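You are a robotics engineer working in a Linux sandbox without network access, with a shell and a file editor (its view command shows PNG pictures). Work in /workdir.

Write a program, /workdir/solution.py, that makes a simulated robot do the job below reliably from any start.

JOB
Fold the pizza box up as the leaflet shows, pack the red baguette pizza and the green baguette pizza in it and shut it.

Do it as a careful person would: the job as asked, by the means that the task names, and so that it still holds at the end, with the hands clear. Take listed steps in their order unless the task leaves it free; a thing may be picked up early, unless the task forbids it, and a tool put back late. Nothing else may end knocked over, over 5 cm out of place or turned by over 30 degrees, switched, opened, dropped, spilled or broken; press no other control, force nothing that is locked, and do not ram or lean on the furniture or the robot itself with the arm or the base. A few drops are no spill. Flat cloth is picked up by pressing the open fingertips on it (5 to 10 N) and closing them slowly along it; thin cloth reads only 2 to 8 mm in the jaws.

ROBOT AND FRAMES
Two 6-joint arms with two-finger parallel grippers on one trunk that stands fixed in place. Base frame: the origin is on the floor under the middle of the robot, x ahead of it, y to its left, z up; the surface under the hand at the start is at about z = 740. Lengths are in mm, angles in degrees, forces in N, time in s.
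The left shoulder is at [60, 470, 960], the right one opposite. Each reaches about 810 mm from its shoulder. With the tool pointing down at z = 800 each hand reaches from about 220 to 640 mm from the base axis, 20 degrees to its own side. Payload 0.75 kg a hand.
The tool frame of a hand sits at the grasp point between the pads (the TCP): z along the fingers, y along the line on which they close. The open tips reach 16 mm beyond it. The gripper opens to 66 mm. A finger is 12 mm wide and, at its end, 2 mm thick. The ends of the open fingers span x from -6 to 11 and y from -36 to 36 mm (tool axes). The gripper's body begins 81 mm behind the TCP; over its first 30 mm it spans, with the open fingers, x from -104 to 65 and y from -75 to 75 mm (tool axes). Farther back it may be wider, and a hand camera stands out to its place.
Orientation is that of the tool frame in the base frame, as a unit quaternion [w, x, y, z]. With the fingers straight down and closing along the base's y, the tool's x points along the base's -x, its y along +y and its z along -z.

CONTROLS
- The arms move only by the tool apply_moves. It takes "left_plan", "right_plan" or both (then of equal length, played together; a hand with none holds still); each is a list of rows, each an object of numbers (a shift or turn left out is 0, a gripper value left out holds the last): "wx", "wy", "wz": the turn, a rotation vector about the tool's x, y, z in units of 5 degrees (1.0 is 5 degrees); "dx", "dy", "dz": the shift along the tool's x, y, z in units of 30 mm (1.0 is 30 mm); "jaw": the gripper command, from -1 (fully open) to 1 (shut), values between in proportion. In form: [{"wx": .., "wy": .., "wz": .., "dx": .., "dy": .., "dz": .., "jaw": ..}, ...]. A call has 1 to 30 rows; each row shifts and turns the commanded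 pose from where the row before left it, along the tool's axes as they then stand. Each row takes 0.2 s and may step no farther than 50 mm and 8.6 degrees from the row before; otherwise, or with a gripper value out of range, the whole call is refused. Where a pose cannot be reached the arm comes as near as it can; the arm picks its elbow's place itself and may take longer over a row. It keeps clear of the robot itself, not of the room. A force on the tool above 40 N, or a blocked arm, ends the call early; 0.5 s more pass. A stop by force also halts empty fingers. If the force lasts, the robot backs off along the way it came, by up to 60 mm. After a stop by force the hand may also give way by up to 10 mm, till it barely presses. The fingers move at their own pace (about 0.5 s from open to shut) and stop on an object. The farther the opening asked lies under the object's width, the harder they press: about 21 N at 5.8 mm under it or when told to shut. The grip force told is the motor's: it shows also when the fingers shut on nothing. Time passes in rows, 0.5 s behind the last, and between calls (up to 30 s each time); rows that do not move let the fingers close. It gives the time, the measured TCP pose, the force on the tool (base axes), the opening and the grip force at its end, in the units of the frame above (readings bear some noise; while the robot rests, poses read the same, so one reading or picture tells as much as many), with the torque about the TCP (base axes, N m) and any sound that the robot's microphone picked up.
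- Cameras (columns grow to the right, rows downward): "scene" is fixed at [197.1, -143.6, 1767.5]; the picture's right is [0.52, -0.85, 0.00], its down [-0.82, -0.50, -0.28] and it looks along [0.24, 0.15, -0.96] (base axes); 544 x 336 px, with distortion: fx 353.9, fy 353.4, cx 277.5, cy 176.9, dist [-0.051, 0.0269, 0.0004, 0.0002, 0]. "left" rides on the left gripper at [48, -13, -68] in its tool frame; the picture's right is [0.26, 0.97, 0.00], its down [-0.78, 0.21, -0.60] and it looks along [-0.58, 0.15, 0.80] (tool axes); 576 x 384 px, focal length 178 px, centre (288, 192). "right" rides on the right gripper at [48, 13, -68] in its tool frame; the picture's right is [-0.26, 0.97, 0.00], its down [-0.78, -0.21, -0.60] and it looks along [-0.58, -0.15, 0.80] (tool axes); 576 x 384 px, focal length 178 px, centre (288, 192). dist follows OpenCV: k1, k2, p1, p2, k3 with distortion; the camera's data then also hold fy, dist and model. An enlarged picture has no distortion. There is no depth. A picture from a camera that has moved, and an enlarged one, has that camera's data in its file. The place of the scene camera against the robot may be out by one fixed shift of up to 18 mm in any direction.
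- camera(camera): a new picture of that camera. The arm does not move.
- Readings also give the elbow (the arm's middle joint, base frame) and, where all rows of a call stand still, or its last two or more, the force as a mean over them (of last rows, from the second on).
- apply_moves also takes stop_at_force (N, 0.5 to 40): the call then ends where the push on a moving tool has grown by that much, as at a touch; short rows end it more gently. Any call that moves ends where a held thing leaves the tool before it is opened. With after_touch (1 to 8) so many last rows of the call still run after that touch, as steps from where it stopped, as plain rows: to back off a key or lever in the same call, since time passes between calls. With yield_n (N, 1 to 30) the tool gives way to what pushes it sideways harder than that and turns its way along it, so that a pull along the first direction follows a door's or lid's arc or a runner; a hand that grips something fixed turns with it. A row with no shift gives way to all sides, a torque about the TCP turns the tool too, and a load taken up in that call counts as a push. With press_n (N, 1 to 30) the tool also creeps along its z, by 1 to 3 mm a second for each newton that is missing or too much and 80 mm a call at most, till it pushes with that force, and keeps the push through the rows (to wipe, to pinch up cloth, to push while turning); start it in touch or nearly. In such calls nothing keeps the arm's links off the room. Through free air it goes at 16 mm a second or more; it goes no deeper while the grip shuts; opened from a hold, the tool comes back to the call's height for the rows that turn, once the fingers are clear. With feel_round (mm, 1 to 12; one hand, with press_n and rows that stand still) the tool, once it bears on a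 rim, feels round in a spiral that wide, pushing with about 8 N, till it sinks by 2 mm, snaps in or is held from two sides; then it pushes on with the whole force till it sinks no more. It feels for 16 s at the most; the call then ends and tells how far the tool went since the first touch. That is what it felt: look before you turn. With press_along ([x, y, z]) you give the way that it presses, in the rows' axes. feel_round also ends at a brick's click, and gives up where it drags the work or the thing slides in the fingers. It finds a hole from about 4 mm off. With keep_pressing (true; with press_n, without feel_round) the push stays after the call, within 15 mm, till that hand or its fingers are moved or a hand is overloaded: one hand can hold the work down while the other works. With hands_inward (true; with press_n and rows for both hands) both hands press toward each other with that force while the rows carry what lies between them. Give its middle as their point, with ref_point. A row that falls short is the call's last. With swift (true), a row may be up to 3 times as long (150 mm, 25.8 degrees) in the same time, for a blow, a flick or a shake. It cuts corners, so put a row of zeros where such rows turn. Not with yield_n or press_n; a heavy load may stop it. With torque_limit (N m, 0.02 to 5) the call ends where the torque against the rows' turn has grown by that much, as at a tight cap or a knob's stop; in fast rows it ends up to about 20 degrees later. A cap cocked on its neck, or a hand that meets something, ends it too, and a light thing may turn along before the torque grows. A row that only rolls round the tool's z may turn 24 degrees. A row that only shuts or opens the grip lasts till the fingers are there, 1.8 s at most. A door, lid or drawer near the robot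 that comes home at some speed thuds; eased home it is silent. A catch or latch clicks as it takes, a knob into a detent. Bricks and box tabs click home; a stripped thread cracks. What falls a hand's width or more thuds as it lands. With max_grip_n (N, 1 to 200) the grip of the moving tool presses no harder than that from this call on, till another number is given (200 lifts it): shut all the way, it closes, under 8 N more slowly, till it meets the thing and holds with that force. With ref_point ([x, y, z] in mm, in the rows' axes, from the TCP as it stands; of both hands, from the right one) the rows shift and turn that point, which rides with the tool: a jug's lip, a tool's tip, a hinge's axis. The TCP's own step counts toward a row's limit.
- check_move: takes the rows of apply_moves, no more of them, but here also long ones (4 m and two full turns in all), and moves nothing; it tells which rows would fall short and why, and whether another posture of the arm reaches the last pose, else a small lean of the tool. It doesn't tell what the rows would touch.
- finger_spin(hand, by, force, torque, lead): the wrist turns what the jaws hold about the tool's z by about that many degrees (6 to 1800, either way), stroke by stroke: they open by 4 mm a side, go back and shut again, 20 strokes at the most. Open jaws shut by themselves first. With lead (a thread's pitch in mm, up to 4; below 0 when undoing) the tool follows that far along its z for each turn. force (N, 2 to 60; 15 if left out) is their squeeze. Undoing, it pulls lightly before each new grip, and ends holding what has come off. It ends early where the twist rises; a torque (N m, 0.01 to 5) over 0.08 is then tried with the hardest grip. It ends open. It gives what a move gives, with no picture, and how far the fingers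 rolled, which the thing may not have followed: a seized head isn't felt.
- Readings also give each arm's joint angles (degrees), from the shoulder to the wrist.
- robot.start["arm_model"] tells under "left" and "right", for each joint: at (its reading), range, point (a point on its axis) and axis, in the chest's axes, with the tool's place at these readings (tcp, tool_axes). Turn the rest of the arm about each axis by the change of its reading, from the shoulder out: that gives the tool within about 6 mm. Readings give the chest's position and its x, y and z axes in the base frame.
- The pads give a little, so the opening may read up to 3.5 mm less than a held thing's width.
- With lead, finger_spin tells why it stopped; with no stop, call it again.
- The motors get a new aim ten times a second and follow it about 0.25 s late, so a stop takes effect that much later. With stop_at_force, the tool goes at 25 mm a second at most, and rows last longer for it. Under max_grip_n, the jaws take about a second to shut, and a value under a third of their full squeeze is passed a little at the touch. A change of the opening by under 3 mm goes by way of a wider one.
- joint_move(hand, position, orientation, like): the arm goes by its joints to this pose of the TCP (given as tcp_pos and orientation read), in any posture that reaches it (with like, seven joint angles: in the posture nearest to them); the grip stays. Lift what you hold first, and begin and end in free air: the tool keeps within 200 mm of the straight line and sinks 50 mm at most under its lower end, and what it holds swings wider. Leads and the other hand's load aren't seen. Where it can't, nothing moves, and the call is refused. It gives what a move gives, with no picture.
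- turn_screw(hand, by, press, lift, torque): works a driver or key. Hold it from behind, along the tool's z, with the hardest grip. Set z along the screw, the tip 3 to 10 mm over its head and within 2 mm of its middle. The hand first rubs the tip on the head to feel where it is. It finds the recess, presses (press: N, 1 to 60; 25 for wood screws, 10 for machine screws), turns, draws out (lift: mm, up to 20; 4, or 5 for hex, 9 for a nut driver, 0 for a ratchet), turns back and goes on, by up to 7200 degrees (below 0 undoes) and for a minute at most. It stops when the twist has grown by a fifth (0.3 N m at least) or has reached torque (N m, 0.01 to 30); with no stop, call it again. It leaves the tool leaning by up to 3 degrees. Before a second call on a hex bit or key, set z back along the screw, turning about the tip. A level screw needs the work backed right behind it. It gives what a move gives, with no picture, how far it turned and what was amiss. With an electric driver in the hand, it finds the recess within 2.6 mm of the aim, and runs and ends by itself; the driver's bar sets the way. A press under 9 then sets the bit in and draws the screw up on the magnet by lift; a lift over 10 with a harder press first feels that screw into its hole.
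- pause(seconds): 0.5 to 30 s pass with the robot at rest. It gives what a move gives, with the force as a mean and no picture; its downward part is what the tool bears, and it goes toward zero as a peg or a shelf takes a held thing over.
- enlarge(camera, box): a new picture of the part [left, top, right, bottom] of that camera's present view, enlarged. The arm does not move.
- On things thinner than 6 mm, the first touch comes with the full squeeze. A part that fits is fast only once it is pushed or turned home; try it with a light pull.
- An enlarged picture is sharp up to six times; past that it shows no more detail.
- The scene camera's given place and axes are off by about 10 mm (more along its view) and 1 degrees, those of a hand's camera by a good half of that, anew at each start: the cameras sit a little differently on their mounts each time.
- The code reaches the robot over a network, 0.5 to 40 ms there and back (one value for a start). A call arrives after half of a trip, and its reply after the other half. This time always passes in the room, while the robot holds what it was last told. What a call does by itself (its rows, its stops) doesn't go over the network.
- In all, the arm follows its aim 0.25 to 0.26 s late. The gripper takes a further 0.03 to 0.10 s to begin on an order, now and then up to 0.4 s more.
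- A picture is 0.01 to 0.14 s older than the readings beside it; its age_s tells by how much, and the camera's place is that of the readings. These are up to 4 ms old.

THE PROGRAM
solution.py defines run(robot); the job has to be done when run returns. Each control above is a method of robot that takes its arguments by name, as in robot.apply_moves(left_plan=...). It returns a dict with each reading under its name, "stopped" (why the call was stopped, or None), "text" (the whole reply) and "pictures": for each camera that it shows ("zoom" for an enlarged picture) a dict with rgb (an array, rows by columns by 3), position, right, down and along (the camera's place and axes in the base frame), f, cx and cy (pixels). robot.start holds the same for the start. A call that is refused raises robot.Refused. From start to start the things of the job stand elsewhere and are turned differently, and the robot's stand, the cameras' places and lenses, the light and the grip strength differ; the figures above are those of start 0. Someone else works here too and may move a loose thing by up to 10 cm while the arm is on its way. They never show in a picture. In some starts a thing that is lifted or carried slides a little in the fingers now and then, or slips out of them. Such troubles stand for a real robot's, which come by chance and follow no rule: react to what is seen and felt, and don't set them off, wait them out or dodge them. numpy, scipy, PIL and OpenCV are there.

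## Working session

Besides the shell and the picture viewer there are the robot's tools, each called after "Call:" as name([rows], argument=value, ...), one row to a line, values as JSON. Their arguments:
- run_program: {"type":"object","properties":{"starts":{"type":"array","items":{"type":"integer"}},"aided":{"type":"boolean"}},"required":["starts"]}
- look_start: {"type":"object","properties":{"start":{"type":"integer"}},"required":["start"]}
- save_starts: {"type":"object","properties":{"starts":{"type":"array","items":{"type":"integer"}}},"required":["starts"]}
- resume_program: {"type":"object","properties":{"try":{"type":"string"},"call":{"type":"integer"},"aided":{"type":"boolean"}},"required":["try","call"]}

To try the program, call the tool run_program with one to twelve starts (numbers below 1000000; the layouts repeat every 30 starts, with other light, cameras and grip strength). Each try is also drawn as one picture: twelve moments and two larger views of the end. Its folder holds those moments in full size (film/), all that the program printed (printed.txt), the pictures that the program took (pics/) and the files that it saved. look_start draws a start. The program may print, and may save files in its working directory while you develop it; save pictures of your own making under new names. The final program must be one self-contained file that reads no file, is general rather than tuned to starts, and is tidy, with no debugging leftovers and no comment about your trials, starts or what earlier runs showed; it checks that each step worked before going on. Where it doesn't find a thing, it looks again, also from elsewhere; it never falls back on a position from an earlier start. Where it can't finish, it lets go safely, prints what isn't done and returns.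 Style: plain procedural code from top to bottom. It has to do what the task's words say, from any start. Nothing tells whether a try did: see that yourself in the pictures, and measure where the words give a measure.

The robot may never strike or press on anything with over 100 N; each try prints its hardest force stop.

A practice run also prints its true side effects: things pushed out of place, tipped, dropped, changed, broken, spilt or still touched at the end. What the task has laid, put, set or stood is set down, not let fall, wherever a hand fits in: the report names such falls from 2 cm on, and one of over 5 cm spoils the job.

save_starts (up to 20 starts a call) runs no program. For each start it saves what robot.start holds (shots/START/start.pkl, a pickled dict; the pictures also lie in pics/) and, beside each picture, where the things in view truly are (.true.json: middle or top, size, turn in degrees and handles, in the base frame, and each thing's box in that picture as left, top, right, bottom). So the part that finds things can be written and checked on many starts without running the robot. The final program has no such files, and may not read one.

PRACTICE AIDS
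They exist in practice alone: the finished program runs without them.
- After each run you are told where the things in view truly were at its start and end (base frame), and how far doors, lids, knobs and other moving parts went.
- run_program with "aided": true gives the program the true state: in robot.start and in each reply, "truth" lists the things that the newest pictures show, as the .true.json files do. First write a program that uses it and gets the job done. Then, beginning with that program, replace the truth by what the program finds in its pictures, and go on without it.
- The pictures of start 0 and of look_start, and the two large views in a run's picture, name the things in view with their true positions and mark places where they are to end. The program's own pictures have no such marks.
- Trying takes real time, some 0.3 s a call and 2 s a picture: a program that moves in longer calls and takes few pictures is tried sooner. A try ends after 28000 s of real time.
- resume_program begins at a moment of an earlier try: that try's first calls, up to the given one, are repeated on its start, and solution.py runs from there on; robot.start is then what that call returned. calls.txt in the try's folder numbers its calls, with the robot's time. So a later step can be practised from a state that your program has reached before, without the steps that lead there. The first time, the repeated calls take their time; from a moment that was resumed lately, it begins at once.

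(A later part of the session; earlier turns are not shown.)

View /workdir/w/t.png

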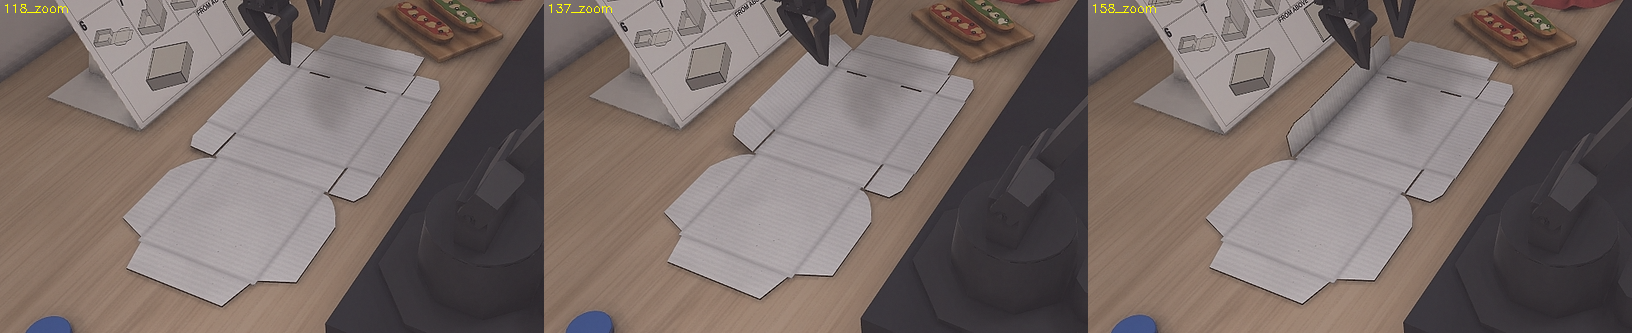

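```bash
cd /workdir; ls; wc -l w/*.py | tail -40; cat w/mk2.sh
```

```text
__pycache__
pics
runs
shots
solution.py
start0
w
    12 w/e23.py
     1 w/e24.py
     3 w/e25.py
     9 w/e26.py
    27 w/e3.py
    19 w/e4.py
    15 w/e5.py
    35 w/e6.py
    28 w/e7.py
    35 w/e8.py
    20 w/e9.py
    39 w/feas.py
    21 w/geo.py
   175 w/job.py
    13 w/lay.py
     7 w/lg.py
     9 w/lg2.py
    10 w/lg3.py
   225 w/lib.py
    61 w/mock.py
   218 w/model.py
    15 w/mont.py
     9 w/off.py
    13 w/ov.py
    19 w/plot.py
    96 w/prim.py
   482 w/sight.py
   689 w/steps.py
    19 w/t1.py
    46 w/t2.py
    14 w/t3.py
    15 w/t4.py
    14 w/t5.py
    14 w/t6.py
    28 w/t7.py
    12 w/tile.py
    12 w/top.py
    17 w/v1.py
    54 w/vis.py
  3395 total
#!/bin/bash
# mk2.sh [runs/X/ck_N.txt] files...
cd /workdir
CK=""; if [[ $1 == *ck_* ]]; then CK=$(cat $1); shift; fi
(cat w/core.py w/model.py w/sight.py w/steps.py; cat w/job.py 2>/dev/null; cat w/dev.py; echo "CK='$CK'"; cat "$@") > solution.py; python3 -m py_compile solution.py
```

```bash
cd /workdir; cat w/core.py
```

```text
import re
from itertools import islice, product, tee

import cv2
import numpy as np
from scipy.ndimage import median_filter
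from scipy.optimize import least_squares
from scipy.spatial import cKDTree
from scipy.spatial.distance import cdist
from scipy.spatial.transform import Rotation

HANDS = ('left', 'right')
SIGN = {'left': -1.0, 'right': 1.0}
TABLE = 740.0
CARD = 2.8
S = {}      # the robot, its last reply and what is known of the things
ARM = {}    # for each hand: calibration, wanted joint angles, last command


class Trouble(Exception):
    """A step that cannot be finished."""


# ---------------------------------------------------------------- geometry

def vec(*x):
    return np.array(x, float)


UP = vec(0, 0, 1)


def unit(v):
    return np.asarray(v, float) / np.linalg.norm(v)


def sin(deg):
    return np.sin(np.radians(deg))


def cos(deg):
    return np.cos(np.radians(deg))


def rot_x(a):
    c, s = cos(a), sin(a)
    return np.array([[1, 0, 0], [0, c, -s], [0, s, c]])


def rot_y(a):
    c, s = cos(a), sin(a)
    return np.array([[c, 0, s], [0, 1, 0], [-s, 0, c]])


def rot_z(a):
    c, s = cos(a), sin(a)
    return np.array([[c, -s, 0], [s, c, 0], [0, 0, 1]])


def turn(w):
    """The matrix of a rotation vector in degrees."""
    return cv2.Rodrigues(np.radians(np.asarray(w, float)))[0]


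def turn_of(R):
    return np.degrees(Rotation.from_matrix(R).as_rotvec())


def axes(z, y):
    """Tool axes with the fingers along z, closing as nearly along y as they can."""
    z = unit(z)
    y = unit(y - z * np.dot(y, z))
    return np.c_[np.cross(y, z), y, z]


def between(a, b, t):
    return a[0] + (b[0] - a[0]) * t, a[1] @ turn(turn_of(a[1].T @ b[1]) * t)


def ride(a, b):
    """The pose b, given in the frame a."""
    return a[0] + a[1] @ b[0], a[1] @ b[1]


def inverse(a):
    return -a[1].T @ a[0], a[1].T


def nudged(a, x):
    return a[0] + x[:3], turn(x[3:6]) @ a[1]


# ---------------------------------------------------------------- arm model

LIMITS = np.array([[-175, 175], [-104, 70], [18, 178], [-175, 175], [-105, 126], [-175, 175]], float)
DEADBAND = vec(0.25, 0.56, 0.47, 0.15, 0.12, 0.38)     # degrees lost to friction
STIFFNESS = vec(79, 246, 240, 54, 86, 17)              # N m / rad
HAND_LENGTH = 199.7


def shoulder(h):
    return vec(60, -470 * SIGN[h], 960)


def chain(root, q):
    """TCP, tool axes, elbow and wrist for six joint angles."""
    upper = rot_z(q[0]) @ rot_y(q[1])
    elbow = root + upper @ vec(60, 0, 300)
    fore = upper @ rot_y(q[2])
    wrist = elbow + fore[:, 2] * 300
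    R = fore @ rot_z(q[3]) @ rot_y(q[4]) @ rot_z(q[5])
    return wrist + R[:, 2] * HAND_LENGTH, R, elbow, wrist


def solve_chain(root, pose, near):
    """Joint angles for a pose and the margin to the nearest limit (negative: out of reach)."""
    d = pose[0] - pose[1][:, 2] * HAND_LENGTH - root
    r, far, upper = np.hypot(d[0], d[1]), np.linalg.norm(d), np.hypot(60, 300)
    bend = np.arccos(np.clip((far ** 2 - upper ** 2 - 300 ** 2) / (600 * upper), -1, 1))
    crank = np.arctan2(60, 300)
    lift = np.arctan2(r, d[2]) - np.arctan2(300 * np.sin(bend), upper + 300 * np.cos(bend)) - crank
    arm = np.degrees([np.arctan2(d[1], d[0]), lift, bend + crank])
    M = (rot_z(arm[0]) @ rot_y(arm[1] + arm[2])).T @ pose[1]
    options = [np.r_[arm, np.degrees([np.arctan2(s * M[1, 2], s * M[0, 2]), s * np.arccos(np.clip(M[2, 2], -1, 1)),
                                      np.arctan2(s * M[2, 1], -s * M[2, 0])])] for s in (1, -1)]
    room = lambda q: np.minimum(q - LIMITS[:, 0], LIMITS[:, 1] - q)
    q = min(options, key=lambda q: np.abs(q - near).sum() + 20 * np.maximum(8 - room(q)[3:], 0).sum())
    return np.clip(q, *LIMITS.T), min(np.delete(room(q), 2).min(), (upper + 299 - far) / 2)


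def pose_of(h, q):
    return chain(ARM[h]['root'], q)[:2]


def joints_for(h, pose, near=None):
    return solve_chain(ARM[h]['root'], pose, ARM[h]['q'] if near is None else near)


def read_pose(h):
    w, x, y, z = S['reply'][h + '_orientation']
    return vec(*S['reply'][h + '_tcp_pos']), Rotation.from_quat([x, y, z, w]).as_matrix()


def read_joints(h):
    j, s = S['reply'][h + '_joint angles'], SIGN[h]
    return vec(s * j[0], j[1], j[3], s * j[4], j[5], s * j[6])


def motor_joints(h):
    """The motors' angles, refined by the pose reading where the wrist allows it."""
    coarse = read_joints(h)
    fine = solve_chain(shoulder(h), read_pose(h), coarse)[0]
    return fine if np.abs(fine - coarse).max() < 1 else coarse


def true_pose(h):
    return pose_of(h, motor_joints(h) + ARM[h]['offset'])


def tip_now(h):
    p, R = true_pose(h)
    return p + R @ ARM[h]['tip']


def force(h):
    return vec(*S['reply'][h + '_ft_force'])


def torque(h):
    return vec(*S['reply'][h + '_wrist_torque']) * 1000


def give(h, q, push):
    """How far the joints give way (degrees) to the arm's weight and to a push of the tip."""
    root = ARM[h]['root']
    p, R, elbow, wrist = chain(root, q)
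    fore = rot_z(q[0]) @ rot_y(q[1] + q[2])
    across = rot_z(q[0])[:, 1]
    spin = np.array([UP, across, across, fore[:, 2], fore @ rot_z(q[3])[:, 1], R[:, 2]])
    origin = np.array([root, root, elbow, wrist, wrist, wrist])
    moment = lambda point, f: (np.cross(point - origin, f) * spin).sum(1)
    sag = moment(wrist + R[:, 2] * 90, -UP) * vec(0, 0.95 / 400, 0.55 / 300, 0.65 / 90, 0.35 / 90, 0)
    return sag - np.degrees(moment(p + R @ ARM[h]['tip'], push) / 1000 / STIFFNESS)


# ---------------------------------------------------------------- motion
# A way is a list of (joint angles, opening in mm or None, push of the tip in N or None).

def command(h, q, push):
    """The pose to command so that the soft arm really gets to q and pushes as asked."""
    a = ARM[h]
    a['lead'] = np.clip(a['lead'] + 4 * (q - a['q']), -DEADBAND, DEADBAND)
    a['q'] = q
    if push is not None:
        a['push'] = np.asarray(push, float)
    return chain(shoulder(h), q - a['offset'] + a['lead'] + a['bias'] - give(h, q, a['push']))[:2]


def rows_for(h, way):
    """The rows that play a way, and the hand's state after each."""
    rows, states = [], []
    for q, opening, push in way:
        a, b = ARM[h]['sent'], command(h, q, push)
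        size = max(np.linalg.norm(b[0] - a[0]) / 48, np.linalg.norm(turn_of(a[1].T @ b[1])) / 8.3)
        b = ARM[h]['sent'] = between(a, b, 1 / size) if size > 1 else b
        shift, w = a[1].T @ (b[0] - a[0]) / 30, turn_of(a[1].T @ b[1]) / 5
        row = dict(zip(('dx', 'dy', 'dz', 'wx', 'wy', 'wz'), map(float, np.r_[shift, w])))
        if opening is not None:
            row['jaw'] = float(np.clip(1 - opening / 33, -1, 1))
        rows.append(row)
        states.append(dict(ARM[h]))
    return rows, states


def note(reply):
    S['reply'] = reply
    S['clicks'] += reply['text'].count('click')


def resend(h):
    """Makes the robot's commanded pose the one noted here, by a joint move."""
    pose, q, s = ARM[h]['sent'], motor_joints(h), SIGN[h]
    x, y, z, w = Rotation.from_matrix(pose[1]).as_quat()
    note(S['robot'].joint_move(hand=h, position=pose[0].tolist(), orientation=[float(v) for v in (w, x, y, z)],
                               like=[float(v) for v in (s * q[0], q[1], 0, q[2], s * q[3], q[4], s * q[5])]))


def anchor(h):
    """Starts afresh from where the hand is."""
    ARM[h].update(q=motor_joints(h) + ARM[h]['offset'], lead=np.zeros(6), bias=np.zeros(6), extra=np.zeros(3))
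    ARM[h]['sent'] = command(h, ARM[h]['q'], np.zeros(3))
    resend(h)


def go(left=None, right=None, carrying=False, **options):
    """Plays the ways together. Card that slides out from between the fingers is no reason to stop."""
    ways = {h: list(w) for h, w in (('left', left), ('right', right)) if w}
    count, done = max(map(len, ways.values())), 0
    for way in ways.values():
        way += [(way[-1][0], None, None)] * (count - len(way))
    while done < count:
        plans = {h: rows_for(h, way[done:done + 30]) for h, way in ways.items()}
        note(S['robot'].apply_moves(**{h + '_plan': plans[h][0] for h in ways}, **options))
        stop = S['reply']['stopped'] or ''
        if 'left the tool' in stop and not carrying:
            row = min(int(re.search(r'\d+|$', stop).group() or 30), 30, count - done)
            for h in ways:
                ARM[h].update(plans[h][1][row - 1])
            for h in HANDS:
                resend(h)
            done += row
        elif stop or 'short by' in S['reply']['text']:
            for h in HANDS:
                anchor(h)
            raise Trouble(f"the arm stopped: {stop or 'it fell short'}")
        else:
            done += 30


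def swing(h, *stops, opening=None):
    """A way through the stops that is straight in joint space."""
    way = []
    for q0, q1 in zip((ARM[h]['q'],) + stops, stops):
        n = int(np.abs(q1 - q0).max() / 9) + 1
        while True:
            qs = np.linspace(q0, q1, n + 1)
            poses = [pose_of(h, q) for q in qs]
            if all(np.linalg.norm(a[0] - b[0]) < 32 and np.linalg.norm(turn_of(a[1].T @ b[1])) < 6
                   for a, b in zip(poses, poses[1:])):
                break
            n += 1 + n // 8
        way += [(q, opening, None) for q in qs[1:]]
    return way


def line(h, pose, opening=None, push=None, rows=1, after=None):
    """A straight way to the pose, over which the push changes evenly. It may go on from the end of another way."""
    q, _, old = after[-1] if after else (ARM[h]['q'], None, ARM[h]['push'])
    new = old if push is None else np.asarray(push, float)
    start, way = pose_of(h, q), list(after or [])
    size = max(np.linalg.norm(pose[0] - start[0]) / 28, np.linalg.norm(turn_of(start[1].T @ pose[1])) / 5.5,
               np.linalg.norm(new - old) / 9)
    n = max(rows, int(np.ceil(size)))
    for k in range(1, n + 1):
        q, margin = joints_for(h, between(start, pose, k / n), q)
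        if margin < -8:
            raise Trouble(f'the {h} hand cannot reach {np.round(pose[0])}')
        way.append((q, opening, old + (new - old) * k / n))
    return way


def wanted(h):
    return pose_of(h, ARM[h]['q'])


def move(h, *poses, opening=None, push=None, rows=1, **options):
    way = None
    for pose in poses:
        way = line(h, pose, opening, push, rows, way)
    go(**{h: way}, **options)


def shift(h, by, **how):
    p, R = wanted(h)
    move(h, (p + by, R), **how)


def at_tip(h, point, R):
    return point - R @ ARM[h]['tip'], R


def trim(h):
    """Learns what is left of the tracking error, in free air."""
    a = ARM[h]
    a['bias'] = np.clip(a['bias'] + a['q'] - a['offset'] - motor_joints(h), -1.5, 1.5)


def begin(robot):
    S.update(robot=robot, reply=robot.start, box=box_pose((420, 100, 0)), fold=dict.fromkeys(PANELS, 0.0),
             things=np.zeros((0, 4)), clutter=np.zeros((0, 2)), pizzas={}, packed={}, clicks=0)
    for h in HANDS:
        ARM[h] = dict(root=shoulder(h), offset=np.zeros(6), tip=vec(1, 0, 16))
        anchor(h)


# ---------------------------------------------------------------- the blank
# Box frame: u across the blank, v along it toward the lid, z up from the table.

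HALF_OUTLINE = [
    (0, -207), (34, -207), (34, -209.8), (68, -209.8), (68, -207), (86, -207), (89, -156.6), (89, -150),
    (92.3, -150), (92.3, -96), (95.2, -96), (95.2, -153), (133, -153), (143, -133), (143, -93.3), (144.7, -93.3),
    (144.7, 93.3), (143, 93.3), (143, 133), (133, 153), (95.2, 153), (95.2, 96), (92, 96), (92, 149.7),
    (87.2, 149.7), (87.2, 156), (98, 159), (106, 165), (114, 174), (123, 188), (132.8, 206), (132.8, 309.5),
    (87.2, 327), (87.2, 333), (83, 333.5), (71, 378.5), (0, 378.5)]


def box_point(u, v, z):
    return S['box'][0] + S['box'][1] @ vec(u, v, z)


def box_dir(u, v, z):
    return S['box'][1] @ vec(u, v, z)


def in_box(point):
    return (point - S['box'][0]) @ S['box'][1]


def box_pose(x):
    return vec(x[0], x[1], TABLE), rot_z(x[2])


def numbers_of(pose):
    return vec(*pose[0][:2], np.degrees(np.arctan2(pose[1][1, 0], pose[1][0, 0])))


def box_numbers():
    return numbers_of(S['box'])
```

```bash
cd /workdir; cat w/model.py
```

```text
# ---------------------------------------------------------------- the box's panels

def mirrored(half):
    return half + [(-u, v) for u, v in half[::-1]]


def make_panels():
    """For each panel: its parent, the middle of its crease, the way it lies from there, and its flat outline."""
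    panels = {
        'base': (None, None, None, mirrored([(91.5, -96.5), (91.5, 96.5)])),
        'front wall': ('base', (0, -96.5), (0, -1), mirrored([(92.3, -150), (92.3, -96.5)])),
        'wall top': ('front wall', (0, -150), (0, -1), mirrored([(89, -156.6), (89, -150)])),
        'inner wall': ('wall top', (0, -156.6), (0, -1), mirrored(HALF_OUTLINE[1:7])),
        'back wall': ('base', (0, 96.5), (0, 1), mirrored([(92, 96.5), (92, 149.7)])),
        'lid': ('back wall', (0, 149.7), (0, 1), mirrored([(87.2, 149.7), (87.2, 333)])),
        'flap': ('lid', (0, 333), (0, 1), mirrored([(83, 333), (71, 378.5)]))}
    side = [(91.5, -93.3), (144.7, -93.3), (144.7, 93.3), (91.5, 93.3)]
    ear = [(143, 93.3), (143, 133), (133, 153), (95.2, 153), (95.2, 93.3)]
    for s, where in ((-1, 'near'), (1, 'far')):
        panels[where + ' side'] = 'base', (s * 91.5, 0), (s, 0), [(s * u, v) for u, v in side[::s]]
        panels[where + ' wing'] = 'lid', (s * 87.2, 250), (s, 0), [(s * u, v) for u, v in HALF_OUTLINE[25:33][::s]]
        for f, end in ((-1, ' front ear'), (1, ' back ear')):
            panels[where + end] = where + ' side', (s * 119, f * 93.3), (0, f), [(s * u, f * v) for u, v in ear[::s * f]]
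    return panels


PANELS = make_panels()


def family(name):
    """A panel and those that hang on it."""
    return [name] + [n for child in PANELS if PANELS[child][0] == name for n in family(child)]


def crease_frame(name, fold=None):
    """At the middle of a crease: x the way the panel would lie unfolded, z out of the parent's inner face."""
    parent, point, out, _ = PANELS[name]
    return ride(panel_pose(parent, fold), (vec(*point, CARD / 2), np.c_[vec(*out, 0), vec(-out[1], out[0], 0), UP]))


def panel_pose(name, fold=None):
    """Where a panel's flat coordinates lie now, or would lie with some folds changed."""
    parent, point, out, _ = PANELS[name]
    if parent is None:
        return S['box']
    R = turn(vec(out[1], -out[0], 0) * {**S['fold'], **(fold or {})}[name])
    point = vec(*point, CARD / 2)
    return ride(panel_pose(parent, fold), (point - R @ point, R))


def carried(pose, points):
    return np.asarray(points, float) @ pose[1].T + pose[0]


def panel_dots(name, step=10):
    """Points all over a flat panel."""
    outline = np.float32(PANELS[name][3])
    low, high = outline.min(0), outline.max(0)
    us, vs = (np.linspace(a, b, int((b - a) / step) + 2) for a, b in zip(low, high))
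    return np.array([(u, v, CARD / 2) for u in us for v in vs if cv2.pointPolygonTest(outline, (u, v), True) > -1])


DOTS = {name: panel_dots(name) for name in PANELS}


# ---------------------------------------------------------------- room to move in
# Hands, arms and obstacles are sets of balls: rows of x, y, z and radius.

FINGER = [(1.5, 1, 11, 5), (1, 5, -4, 10), (-7, 10, -22, 11), (9, 10, -22, 11), (-14, 16, -50, 15), (14, 16, -50, 15)]
PALM = ([(x, y, -86, 14) for x in (-6, 6) for y in (-62, -40, -20, 0, 20, 40, 62)]
        + [(x, y, z, 2) for x in (-17, 17) for y in (-74, 74) for z in (-74, -98)]
        + [(-5, 0, -118, 36), (-80, 0, -120, 26), (-100, 0, -122, 26), (0, 0, -165, 36)])
FINGERS = 2 * len(FINGER)
PIZZA = [(x, y, 8) for x in (-11, 11) for y in range(-60, 61, 15)]
EASY = 12


def balls(h, q, opening):
    p, R, elbow, wrist = chain(ARM[h]['root'], q)
    hand = np.array([(x, s * (opening / 2 + y), z, r) for s in (1, -1) for x, y, z, r in FINGER]
                    + PALM + [(52, 13 * SIGN[h], -86, 15)])
    hand[:, :3] = carried((p, R), hand[:, :3])
    return np.r_[hand, np.c_[np.linspace(wrist, elbow, 6), np.full(6, 42)]]


def balls_now(h):
    return balls(h, ARM[h]['q'], S['reply'][h + '_opening'])


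def whole_arm(h, q):
    upper = np.linspace(chain(ARM[h]['root'], q)[2], ARM[h]['root'] - UP * 60, 8)
    return np.r_[balls(h, q, 66), np.c_[upper, np.full(8, 50)]]


def other(h):
    return HANDS[1 - HANDS.index(h)]


def gap(a, b):
    return (cdist(a[:, :3], b[:, :3]) - a[:, 3:] - b[:, 3]).min()


def panel_balls(names, fold=None):
    dots = np.concatenate([carried(panel_pose(n, fold), DOTS[n]) for n in names])
    dots = dots[dots[:, 2] > TABLE + 4]
    return np.c_[dots, np.full(len(dots), 2)]


def low_things():
    pizzas = [np.c_[carried(pizza, PIZZA), np.full(len(PIZZA), 11)] for pizza in S['pizzas'].values()]
    return np.concatenate([np.c_[S['clutter'], np.full((len(S['clutter']), 2), (TABLE + 7, 5))]] + pizzas)


def obstacles(without=()):
    """The box, less some panels, and the other things on the table."""
    box = panel_balls([n for n in PANELS if n == 'base' or n not in without])
    return np.concatenate([box, S['things']] + ([] if 'pizzas' in without else [low_things()]))


def room(body, things):
    """How far balls are from the table, the robot's own plinth and the things."""
    x, _, z, r = body.T
    plinth = np.hypot(np.maximum(x - 178, 0), np.maximum(z - 840, 0)) - r
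    return min((z - r - TABLE).min(), plinth.min(), gap(body, things))


def rate(h, plan, things, spared):
    """Ease (under 0 if impossible), swept balls and first joint angles of a plan.

    A plan is a list of (pose, opening). The arm must stay clear of the things, the fingers only of the spared ones."""
    if max(np.linalg.norm(p - R[:, 2] * HAND_LENGTH - shoulder(h)) for (p, R), _ in plan) > 605:
        return -1, None, None
    steps = plan[:1]
    for (a, _), (b, opening) in zip(plan, plan[1:]):
        n = int(max(np.linalg.norm(b[0] - a[0]) / 70, np.linalg.norm(turn_of(a[1].T @ b[1])) / 20)) + 1
        steps += [(between(a, b, k / n), opening) for k in range(1, n)] + [(b, opening)]
    q, ease, swept, qs = vec(0, 0, 90, 0, 60, 0), EASY, [], []
    for pose, opening in steps:
        q, margin = joints_for(h, pose, q)
        ease = min(ease, margin, abs(q[4]) - 8, 60 - np.abs(q - qs[-1]).max() if qs else EASY)
        if ease <= 0:
            return -1, None, None
        qs.append(q)
    for q, (_, opening) in zip(qs, steps):
        swept.append(balls(h, q, opening))
        ease = min(ease, room(swept[-1][FINGERS:], things) + 2, gap(swept[-1][:FINGERS], spared) + 4)
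        if ease <= 0:
            return -1, None, None
    return ease, np.concatenate(swept), qs[0]


def ranked(options, moving=(), touched=()):
    """Options are (hand, cost, plan, anything). Yields (merit, option, balls, joint angles), the best first."""
    found, things, spared = [], obstacles(moving), obstacles((*moving, *touched))
    for option in sorted(options, key=lambda option: option[1]):
        while found and found[-1][0] >= EASY - option[1]:
            yield found.pop()
        ease, swept, q = rate(option[0], option[2], things, spared)
        if ease > 0:
            found = sorted(found + [(ease - option[1], option, swept, q)], key=lambda entry: entry[0])
    yield from found[::-1]


def choose(options, moving, touched=()):
    for entry in ranked(options, moving, touched):
        return entry
    raise Trouble(f'no hand can get at the {moving[0]}')


def travel(h, goal, opening):
    """Brings the hand to the goal's joint angles, round the box, the things and the other arm."""
    things, start = np.r_[obstacles(), balls_now(other(h))], ARM[h]['q']
    free = lambda q: min(room(balls(h, q, o), things) for o in (opening, S['reply'][h + '_opening']))

    def raised(q, rise):
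        p, R = pose_of(h, q)
        higher, margin = joints_for(h, (p + UP * rise, R), q)
        return [higher] if rise and margin > 2 and np.abs(higher - q).max() < 60 else []

    enough, best = min(25, free(start) - 1, free(goal) - 1), None
    for middle in ([], [ARM[h]['park']]):
        for rise in (0, 60, 130, 220):
            way = swing(h, *raised(start, rise), *middle, *raised(goal, rise), goal, opening=opening)
            least = min(free(q) for q, _, _ in way)
            if best is None or (best[0] < enough and least > best[0]):
                best = least, way
            if best[0] >= enough:
                break
        if best[0] >= enough:
            break
    if best[0] < min(enough, 5):
        raise Trouble(f'the {h} hand finds no free way')
    go(**{h: best[1] + [(goal, None, None)]})


def park(*hands):
    for h in hands or sorted(HANDS, key=lambda h: -wanted(h)[0][2]):
        if np.abs(ARM[h]['q'] - ARM[h]['park']).max() > 1:
            ARM[h]['bias'] = np.zeros(6)
            travel(h, ARM[h]['park'], 66)


def placed(frame, point, R, y=0):
    """The pose with axes R that has the lowest end of the fingers, y from their middle, at a point. All in a frame."""
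    R = frame[1] @ R
    tip = vec(1.5 - 5.5 * np.clip(6 * R[2, 0], -1, 1), y, 16)
    return carried(frame, point) - R @ tip, R


def moved(pose, by):
    return pose[0] + by, pose[1]


def jaws_along_x(roll, lean, flip):
    """Fingers down and closing along x (the tool's y is flip * x), leaning about x, then rolled toward -x."""
    return rot_y(-roll) @ rot_x(lean) @ axes(-UP, vec(flip, 0, 0))
```

```bash
cd /workdir; sed -n 1,360p w/steps.py
```

```text
# ---------------------------------------------------------------- working with force

def settle_on(h, pose, way_in):
    """Comes to a pose in free air from a short way off, and corrects what the soft arm lacks."""
    move(h, moved(pose, way_in))
    trim(h)
    move(h, pose, rows=2)
    trim(h)


def bear(h, *steps, **options):
    """Goes through steps of (pose, opening, push, rows), then learns how far the push was out."""
    a, way = ARM[h], None
    for pose, opening, push, rows in steps:
        way = line(h, pose, opening, push + a['extra'], rows, way)
    go(**{h: way}, **options)
    a['extra'] = np.clip(a['extra'] + 0.7 * (push + force(h)), -12, 12)


def follow(each=1, most=22, **steps):
    """Takes hands through steps of (pose, opening, push), making up for the arms' lag after every few."""
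    for i in range(0, max(map(len, steps.values())), each):
        ways = dict.fromkeys(steps)
        for h in steps:
            for pose, opening, push in steps[h][i:i + each]:
                ways[h] = line(h, pose, opening, push, 2, ways[h])
        go(**ways)
        for h in steps:
            a = ARM[h]
            a['bias'] = np.clip(a['bias'] + 0.6 * (a['q'] - a['offset'] - motor_joints(h)), -3, 3)
            watch(h)
            if np.linalg.norm(force(h) + a['push']) > most:
                raise Trouble(f'the {h} hand is caught')


def watch(h, tag=''):
    pass


def dwell(seconds):
    note(S['robot'].pause(seconds=seconds))


def relax(h):
    """Takes all push off the hand."""
    ARM[h]['extra'] = np.zeros(3)
    shift(h, UP * 2, push=np.zeros(3), rows=2)


def withdraw():
    """Lets go, and draws the hands that are low down back along their fingers."""
    for h in HANDS:
        if wanted(h)[0][2] < TABLE + 260 and np.abs(ARM[h]['q'] - ARM[h]['park']).max() > 1:
            try:
                relax(h)
                move(h, wanted(h), opening=min(66, S['reply'][h + '_opening'] + 16), rows=2, max_grip_n=200)
                shift(h, UP * 10 - wanted(h)[1][:, 2] * 45)
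                shift(h, UP * 30)
            except (Trouble, S['robot'].Refused) as trouble:
                print(trouble)


def approach(h, hover, opening, tip=(1.5, 0, 16)):
    """Brings the first hand of a step over the box, and makes sure that the box is still where it was."""
    ARM[h]['tip'] = vec(*tip)
    travel(h, hover, opening)
    check_unmoved()


def join_in(h, hover, opening):
    ARM[h]['tip'] = vec(1.5, 0, 16)
    travel(h, hover, opening)


def holding_options(h):
    for u, v in product((-50, 0, 50), (-60, -20, 20, 60)):
        for lean, heading in [(0, 0)] + list(product((20, 35, 48), range(30, 181, 30))):
            for roll in (0, 90, 180, 270):
                R = rot_z(-SIGN[h] * heading) @ rot_y(lean) @ axes(-UP, rot_z(roll)[:, 1])
                pose = placed((box_point(u, v, CARD), np.eye(3)), np.zeros(3), R)
                yield h, lean / 25 + np.hypot(u, v) / 100, [(moved(pose, -R[:, 2] * 45), 0), (pose, 0)], None


def choose_pair(options, moving, touched=(), also=np.zeros((0, 4))):
    """Picks one of a hand's options, and a place out of its way where the other hand pins the base to the table."""
    holders, best = {}, None
    for work in islice(ranked(options, moving, touched), 24):
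        if best and best[0] >= work[0]:
            break
        h = other(work[1][0])
        holders[h], entries = tee(holders.get(h) or ranked(holding_options(h)))
        for hold in entries:
            if best and best[0] >= min(work[0], hold[0]):
                break
            apart = gap(hold[2][-len(balls_now(h)):], np.r_[work[2], also])
            total = min(work[0], hold[0], apart / 3)
            if apart > 8 and (best is None or total > best[0]):
                best = total, work, hold
    if best is None:
        raise Trouble(f'the hands cannot both get at the {moving[0]}')
    return best


def hold_base(hold):
    _, (h, _, (_, (pose, _)), _), _, hover = hold
    approach(h, hover, 0)
    settle_on(h, moved(pose, UP * 4), -pose[1][:, 2] * 8)
    bear(h, (pose, None, -UP * 2, 2), (pose, None, -UP * 12, 2))
    bear(h, (pose, None, -UP * 22, 2))
    bear(h, (pose, None, -UP * 22, 1))
    watch(h, 'holds')


def stop_holding(h):
    relax(h)
    shift(h, UP * 6 - wanted(h)[1][:, 2] * 45)


# ---------------------------------------------------------------- creasing with one hand
# One finger pins the card behind the crease. The other grips the panel's cut edge, and the hand rolls back.

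LENGTH = {'side': 53.2, 'wing': 45.6, 'flap': 45.5, 'wall': 51.5}
BEHIND = 6          # how far behind the crease the card is pinned
LEVEL = -2.4        # the roll at which one fingertip is on the card and the other on the table


def straddle(frame, lean, flip, roll, opening, up=0):
    return placed(frame, vec(-BEHIND - 2.2, 0, CARD / 2 + up), jaws_along_x(roll, lean, flip), -flip * (opening / 2 + 2.2))


def pinch(frame, lean, flip, roll, out):
    return placed(frame, rot_y(-roll) @ vec(0, 0, out), jaws_along_x(roll, lean, flip))


def spring_back(angle):
    """Where a crease comes to rest after being held at an angle for some seconds."""
    return float(np.interp(angle, (10, 24, 58, 145), (0, 6.5, 32, 85)))


def length_of(name):
    return LENGTH[name.split()[-1]]


def spots_on(name, spots, leans=(0, -15, 15, -28, 28)):
    """Both hands, and frames along a crease, each with the leans and flips that a hand may take there."""
    for h, along, lean, flip in product(HANDS, spots, leans, (1, -1)):
        yield h, abs(lean) / 6 + abs(along) / 40, (ride(crease_frame(name), (vec(0, along, 0), np.eye(3))), lean, flip)


def plan_lift(name):
    options, rolls = [], (48, 41, 34) if S['fold'][name] >= 4 and name not in FRONT else (21,)
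    for (h, cost, spot), roll in product(spots_on(name, (0, -20, 20, -40, 40)), rolls):
        last = straddle(*spot, roll, length_of(name) + 2)
        plan = [(straddle(*spot, LEVEL, 64, 60), 64), (straddle(*spot, LEVEL, 64), 64), (last, length_of(name)),
                (moved(last, UP * 40), 64)]
        if carried(spot[0], (length_of(name) + 6, 0, 0))[0] > S['edge'] + 12:
            options.append((h, cost + (rolls[0] - roll) / 4, plan, (spot, roll)))
    return choose(options, family(name))


def level_out(h, spot, push):
    """Rolls the hand till the outer fingertip bears on the table too. Gives that roll."""
    out = spot[0][1][:, 0]
    for roll in LEVEL + 0.3 - 0.55 * np.arange(5):
        bear(h, (straddle(*spot, roll, S['reply'][h + '_opening']), None, push, 2))
        lever = (torque(h) @ np.cross(out, UP) - 16 * force(h) @ out) / max(force(h)[2], 5)
        watch(h, f'level {roll:.1f} {lever:.0f}')
        if lever > -15:
            break
    return roll


def lift(chosen, name):
    """Grips a panel's edge, rolls it up and holds it there, so that it springs back only part of the way."""
    _, (h, _, _, (spot, roll)), _, hover = chosen
    rest = S['fold'][name]
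    width = length_of(name) * cos(rest) + BEHIND
    pose = lambda roll, opening=None: straddle(*spot, roll, opening or S['reply'][h + '_opening'])
    squeeze, start = 19 if rest < 15 else 13, LEVEL + (0.3 if rest < 4 else 1.2)
    inward = -spot[0][1][:, 0]
    push = -UP * (0.6 * squeeze + 11 - 4 * inward @ unit(spot[0][0] - shoulder(h))) + inward * 0.3 * squeeze
    approach(h, hover, min(65.5, width + 6), (1.5, -spot[2] * 27, 16))
    settle_on(h, moved(pose(start), UP * 3), UP * 5)
    bear(h, (pose(start), None, -UP * 2, 2), (pose(start), None, -UP * 13, 2))
    watch(h, f'landed {spot[1:]} {roll}')
    if rest < 4:
        start = level_out(h, spot, push) - 0.3
    bear(h, (pose(start), None, push, 1), (pose(start, width - 2), 0, push, 8), max_grip_n=squeeze)
    watch(h, 'grip')
    for angle in np.linspace(0, roll, int(roll / 13) + 2)[1:]:
        bear(h, (pose(angle), None, push, 4))
        watch(h, angle)
        if S['reply'][h + '_opening'] < width - 20:
            break
    else:
        dwell(5)
        S['fold'][name] = spring_back(rest + roll + 3)
    relax(h)
    shift(h, UP * 14, opening=65.5, rows=2, max_grip_n=200)
    shift(h, UP * 40)


# ---------------------------------------------------------------- holding a standing panel

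def fork(spot, name, angle, depth):
    """The pose and the opening that have one finger at a leaning panel's edge and the other on its inner face."""
    opening = depth * abs(cos(angle)) / sin(angle) + 3
    point = vec(length_of(name) * cos(angle) - depth * cos(angle) / sin(angle) / 2, 0, length_of(name) * sin(angle) - depth)
    return placed(spot[0], point, jaws_along_x(0, *spot[1:])), opening


def depth_of(name):
    return min(25, length_of(name) * sin(S['fold'][name]) - 3)


def grab_plan(spot, name):
    pose = fork(spot, name, S['fold'][name], depth_of(name))[0]
    return [(moved(pose, UP * 50), 66), (pose, 66), (pinch(*spot, 0, length_of(name) - 25), 0)]


def grab(h, spot, name, hover, come=approach):
    """Closes the fingers on a panel, which stands it upright. Gives the fingertips' height on it."""
    rest, depth = S['fold'][name], depth_of(name)
    pose, opening = fork(spot, name, rest, depth)
    come(h, hover, min(66, opening + 28))
    settle_on(h, pose, UP * (depth + 8))
    way = None
    for opening in np.arange(opening - 4, 4, -6):
        angle = np.degrees(np.arctan2(depth, opening - 3))
        way = line(h, fork(spot, name, angle, depth + (angle - rest) / 25)[0], opening, None, 2, way)
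    out = length_of(name) - depth - 2
    go(**{h: line(h, pinch(*spot, 0, out), 0, -UP * 3, 4, way)})
    watch(h, 'shut')
    for _ in range(2):
        if S['reply'][h + '_opening'] > 3.6:    # a grip that has stalled only goes on after it has been eased
            move(h, wanted(h), opening=S['reply'][h + '_opening'] + 1)
            move(h, wanted(h), opening=0, rows=4)
            watch(h, 'shut')
    if not 1 < S['reply'][h + '_opening'] < 7:
        raise Trouble(f'the fingers did not shut on the {name}')
    return out


def let_go(h, name, outward):
    aside = outward * max(0, length_of(name) * cos(S['fold'][name]) - 26)
    shift(h, aside, opening=66, push=np.zeros(3), rows=4)
    shift(h, UP * 55)


def plan_bend(name, angle):
    return choose([(h, cost, grab_plan(spot, name) + [(pinch(*spot, min(angle - 90, 48), 25), 0)], spot)
                   for h, cost, spot in spots_on(name, (0, -20, 20, -40, 40))], family(name))


def bend(chosen, name, angle):
    """Holds a panel folded over to the angle, so that it springs back only part of the way."""
    _, (h, _, _, spot), _, hover = chosen
    out = grab(h, spot, name, hover)
    top = min(angle - 90, np.degrees(np.arctan2(out + 85, 76)))
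    for part in (0.5, 0.9, 1):
        move(h, pinch(*spot, top * (part - 0.2), out), pinch(*spot, top * part, out), push=-UP * 5)
        trim(h) if part < 1 else dwell(9)
        watch(h, f'roll {top * part:.0f}')
    move(h, pinch(*spot, top / 2, out), pinch(*spot, 0, out))
    S['fold'][name] = max(S['fold'][name], spring_back(90 + top))
    let_go(h, name, spot[0][1][:, 0])


def plan_drag(goal):
    options = []
    for name in SIDES:
        for h, cost, spot in spots_on(name, (0, -40, 40)) if S['fold'][name] > 50 else ():
            plan = grab_plan(spot, name)
            there = ride(goal, ride(inverse(S['box']), plan[-1][0]))
            options.append((h, cost, plan + [(there, 0), (moved(there, UP * 55), 66)], (spot, name)))
    return choose(options, list(PANELS))


def drag(chosen, goal):
    """Takes the box by a standing side and slides it to a new place."""
    _, (h, _, _, (spot, name)), _, hover = chosen
    there = ride(goal, ride(inverse(S['box']), pinch(*spot, 0, grab(h, spot, name, hover))))
    size = max(np.linalg.norm(there[0] - wanted(h)[0]) / 10, np.linalg.norm(turn_of(wanted(h)[1].T @ there[1])) / 2)
    move(h, moved(wanted(h), UP * 3), moved(there, UP * 3), rows=2 + int(size / 2))
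    trim(h)
    move(h, there, rows=2)
    S['box'] = goal
    let_go(h, name, np.zeros(3))


# ---------------------------------------------------------------- ears

EAR_PATH = [(42, -26), (42, -14), (42, -2), (40, 13), (32, 28), (18, 40), (1, 44), (-15, 42), (-26, 36), (-34, 28), (-38, 22)]


def ear_steps(name, lean, slant, flip):
    """The outer fingertip sweeps the ear round, low down, so that the side hardly gives way."""
    side = PANELS[name][0]
    out, inward = box_dir(*PANELS[name][2], 0), -box_dir(*PANELS[side][2], 0)
    tool = axes(-(UP * cos(slant) + inward * sin(slant)) * cos(lean) - out * sin(lean),
                (inward * cos(slant) - UP * sin(slant)) * flip)
    corner = box_point(PANELS[side][1][0], PANELS[name][1][1], 17), np.eye(3)
    steps = []
    for (x, n), (x0, n0) in zip(EAR_PATH, EAR_PATH[:1] + EAR_PATH):
        push = 3 * unit(out * (x - x0) + inward * (n - n0)) if n > -10 else np.zeros(3)
        steps.append((placed(corner, out * x + inward * n, tool, -flip * 31), 62, push))
    return steps


def plan_ear(name):
    options = []
    for h, lean, slant, flip in product(HANDS, (10, 22, 32, 42), (-14, -7, 0, 7), (1, -1)):
        steps = ear_steps(name, lean, slant, flip)
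        plan = [(moved(steps[0][0], UP * 55), 62)] + [step[:2] for step in steps[::2]]
        options.append((h, abs(lean - 25) / 10 + abs(slant + 11) / 4, plan + [(moved(steps[-1][0], UP * 65), 62)], steps))
    return choose_pair(options, [name], [PANELS[name][0]])


def fold_ear(chosen, name):
    _, (_, (h, _, _, steps), _, hover), hold = chosen
    hold_base(hold)
    join_in(h, hover, 62)
    settle_on(h, steps[0][0], UP * 45)
    follow(2, **{h: steps[1:]})
    dwell(6)
    watch(h, 'held')
    move(h, steps[-4][0], moved(steps[-5][0], UP * 65), push=np.zeros(3), rows=3)
    S['fold'][name] = 85
    stop_holding(other(h))


# ---------------------------------------------------------------- the front wall

FRONT_PATH = [  # the three folds, the place pushed, the hand's slant, its push, and the outer finger's place
    (42, 0, 4, 36, 32, 0, 140), (56, 2, 6, 32, 32, 1, 140), (70, 3, 8, 26, 32, 2, 140), (83, 4, 8, 21, 32, 3, 140),
    (91, 16, 10, 19, 32, 8, 140), (91, 34, 10, 19, 32, 10, 140), (91, 54, 10, 19, 32, 10, 140), (91, 74, 11, 21, 30, 10, 20),
    (91, 92, 14, 25, 25, 9, 6), (91, 97, 28, 31, 18, 8, 3), (91, 97, 44, 36, 10, 8, 2), (91, 97, 58, 38, 3, 8, 2)]


def raising_steps(frame, lean, flip):
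    """The outer finger slides under the lifted edge, swings the front wall up and lets it sink back."""
    pose = lambda x, z: placed(frame, vec(x, 0, z), jaws_along_x(-38, lean, flip), flip * 35)
    steps = [(pose(x, -1.5), 66, -frame[1][:, 0] * push - UP * 2) for x, push in ((122, 0), (108, 0), (98, 2))]
    for a in range(8, 100, 11):
        steps.append((pose(90 * cos(a), 90 * sin(a)), 66, frame[1] @ vec(-sin(a), 0, cos(a)) * min(4.5, a / 6)))
    return steps + [(pose(r * cos(a), r * sin(a)), 66, np.zeros(3)) for a, r in ((75, 90), (58, 90), (42, 90), (28, 150))]


def wall_steps(frame, lean, flip):
    """The inner finger pushes the panels up, over and down. The outer one stays in front of the wall."""
    pose = lambda point, slant, opening: placed(frame, point, jaws_along_x(-slant, lean, flip), -flip * opening / 2)
    steps = []
    for wall, top, inner, out, slant, push, ahead in FRONT_PATH:
        R = rot_y(-wall - top - inner)
        point = rot_y(-wall) @ vec(53.5, 0, 0) + rot_y(-wall - top) @ vec(6.6, 0, 0) + R @ vec(out, 0, -2)
        opening = 66 if ahead > 66 else min(66, (ahead - point[0]) / cos(slant))
        steps.append((pose(point, slant, opening), opening, frame[1] @ R[:, 2] * push))
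    return steps
```

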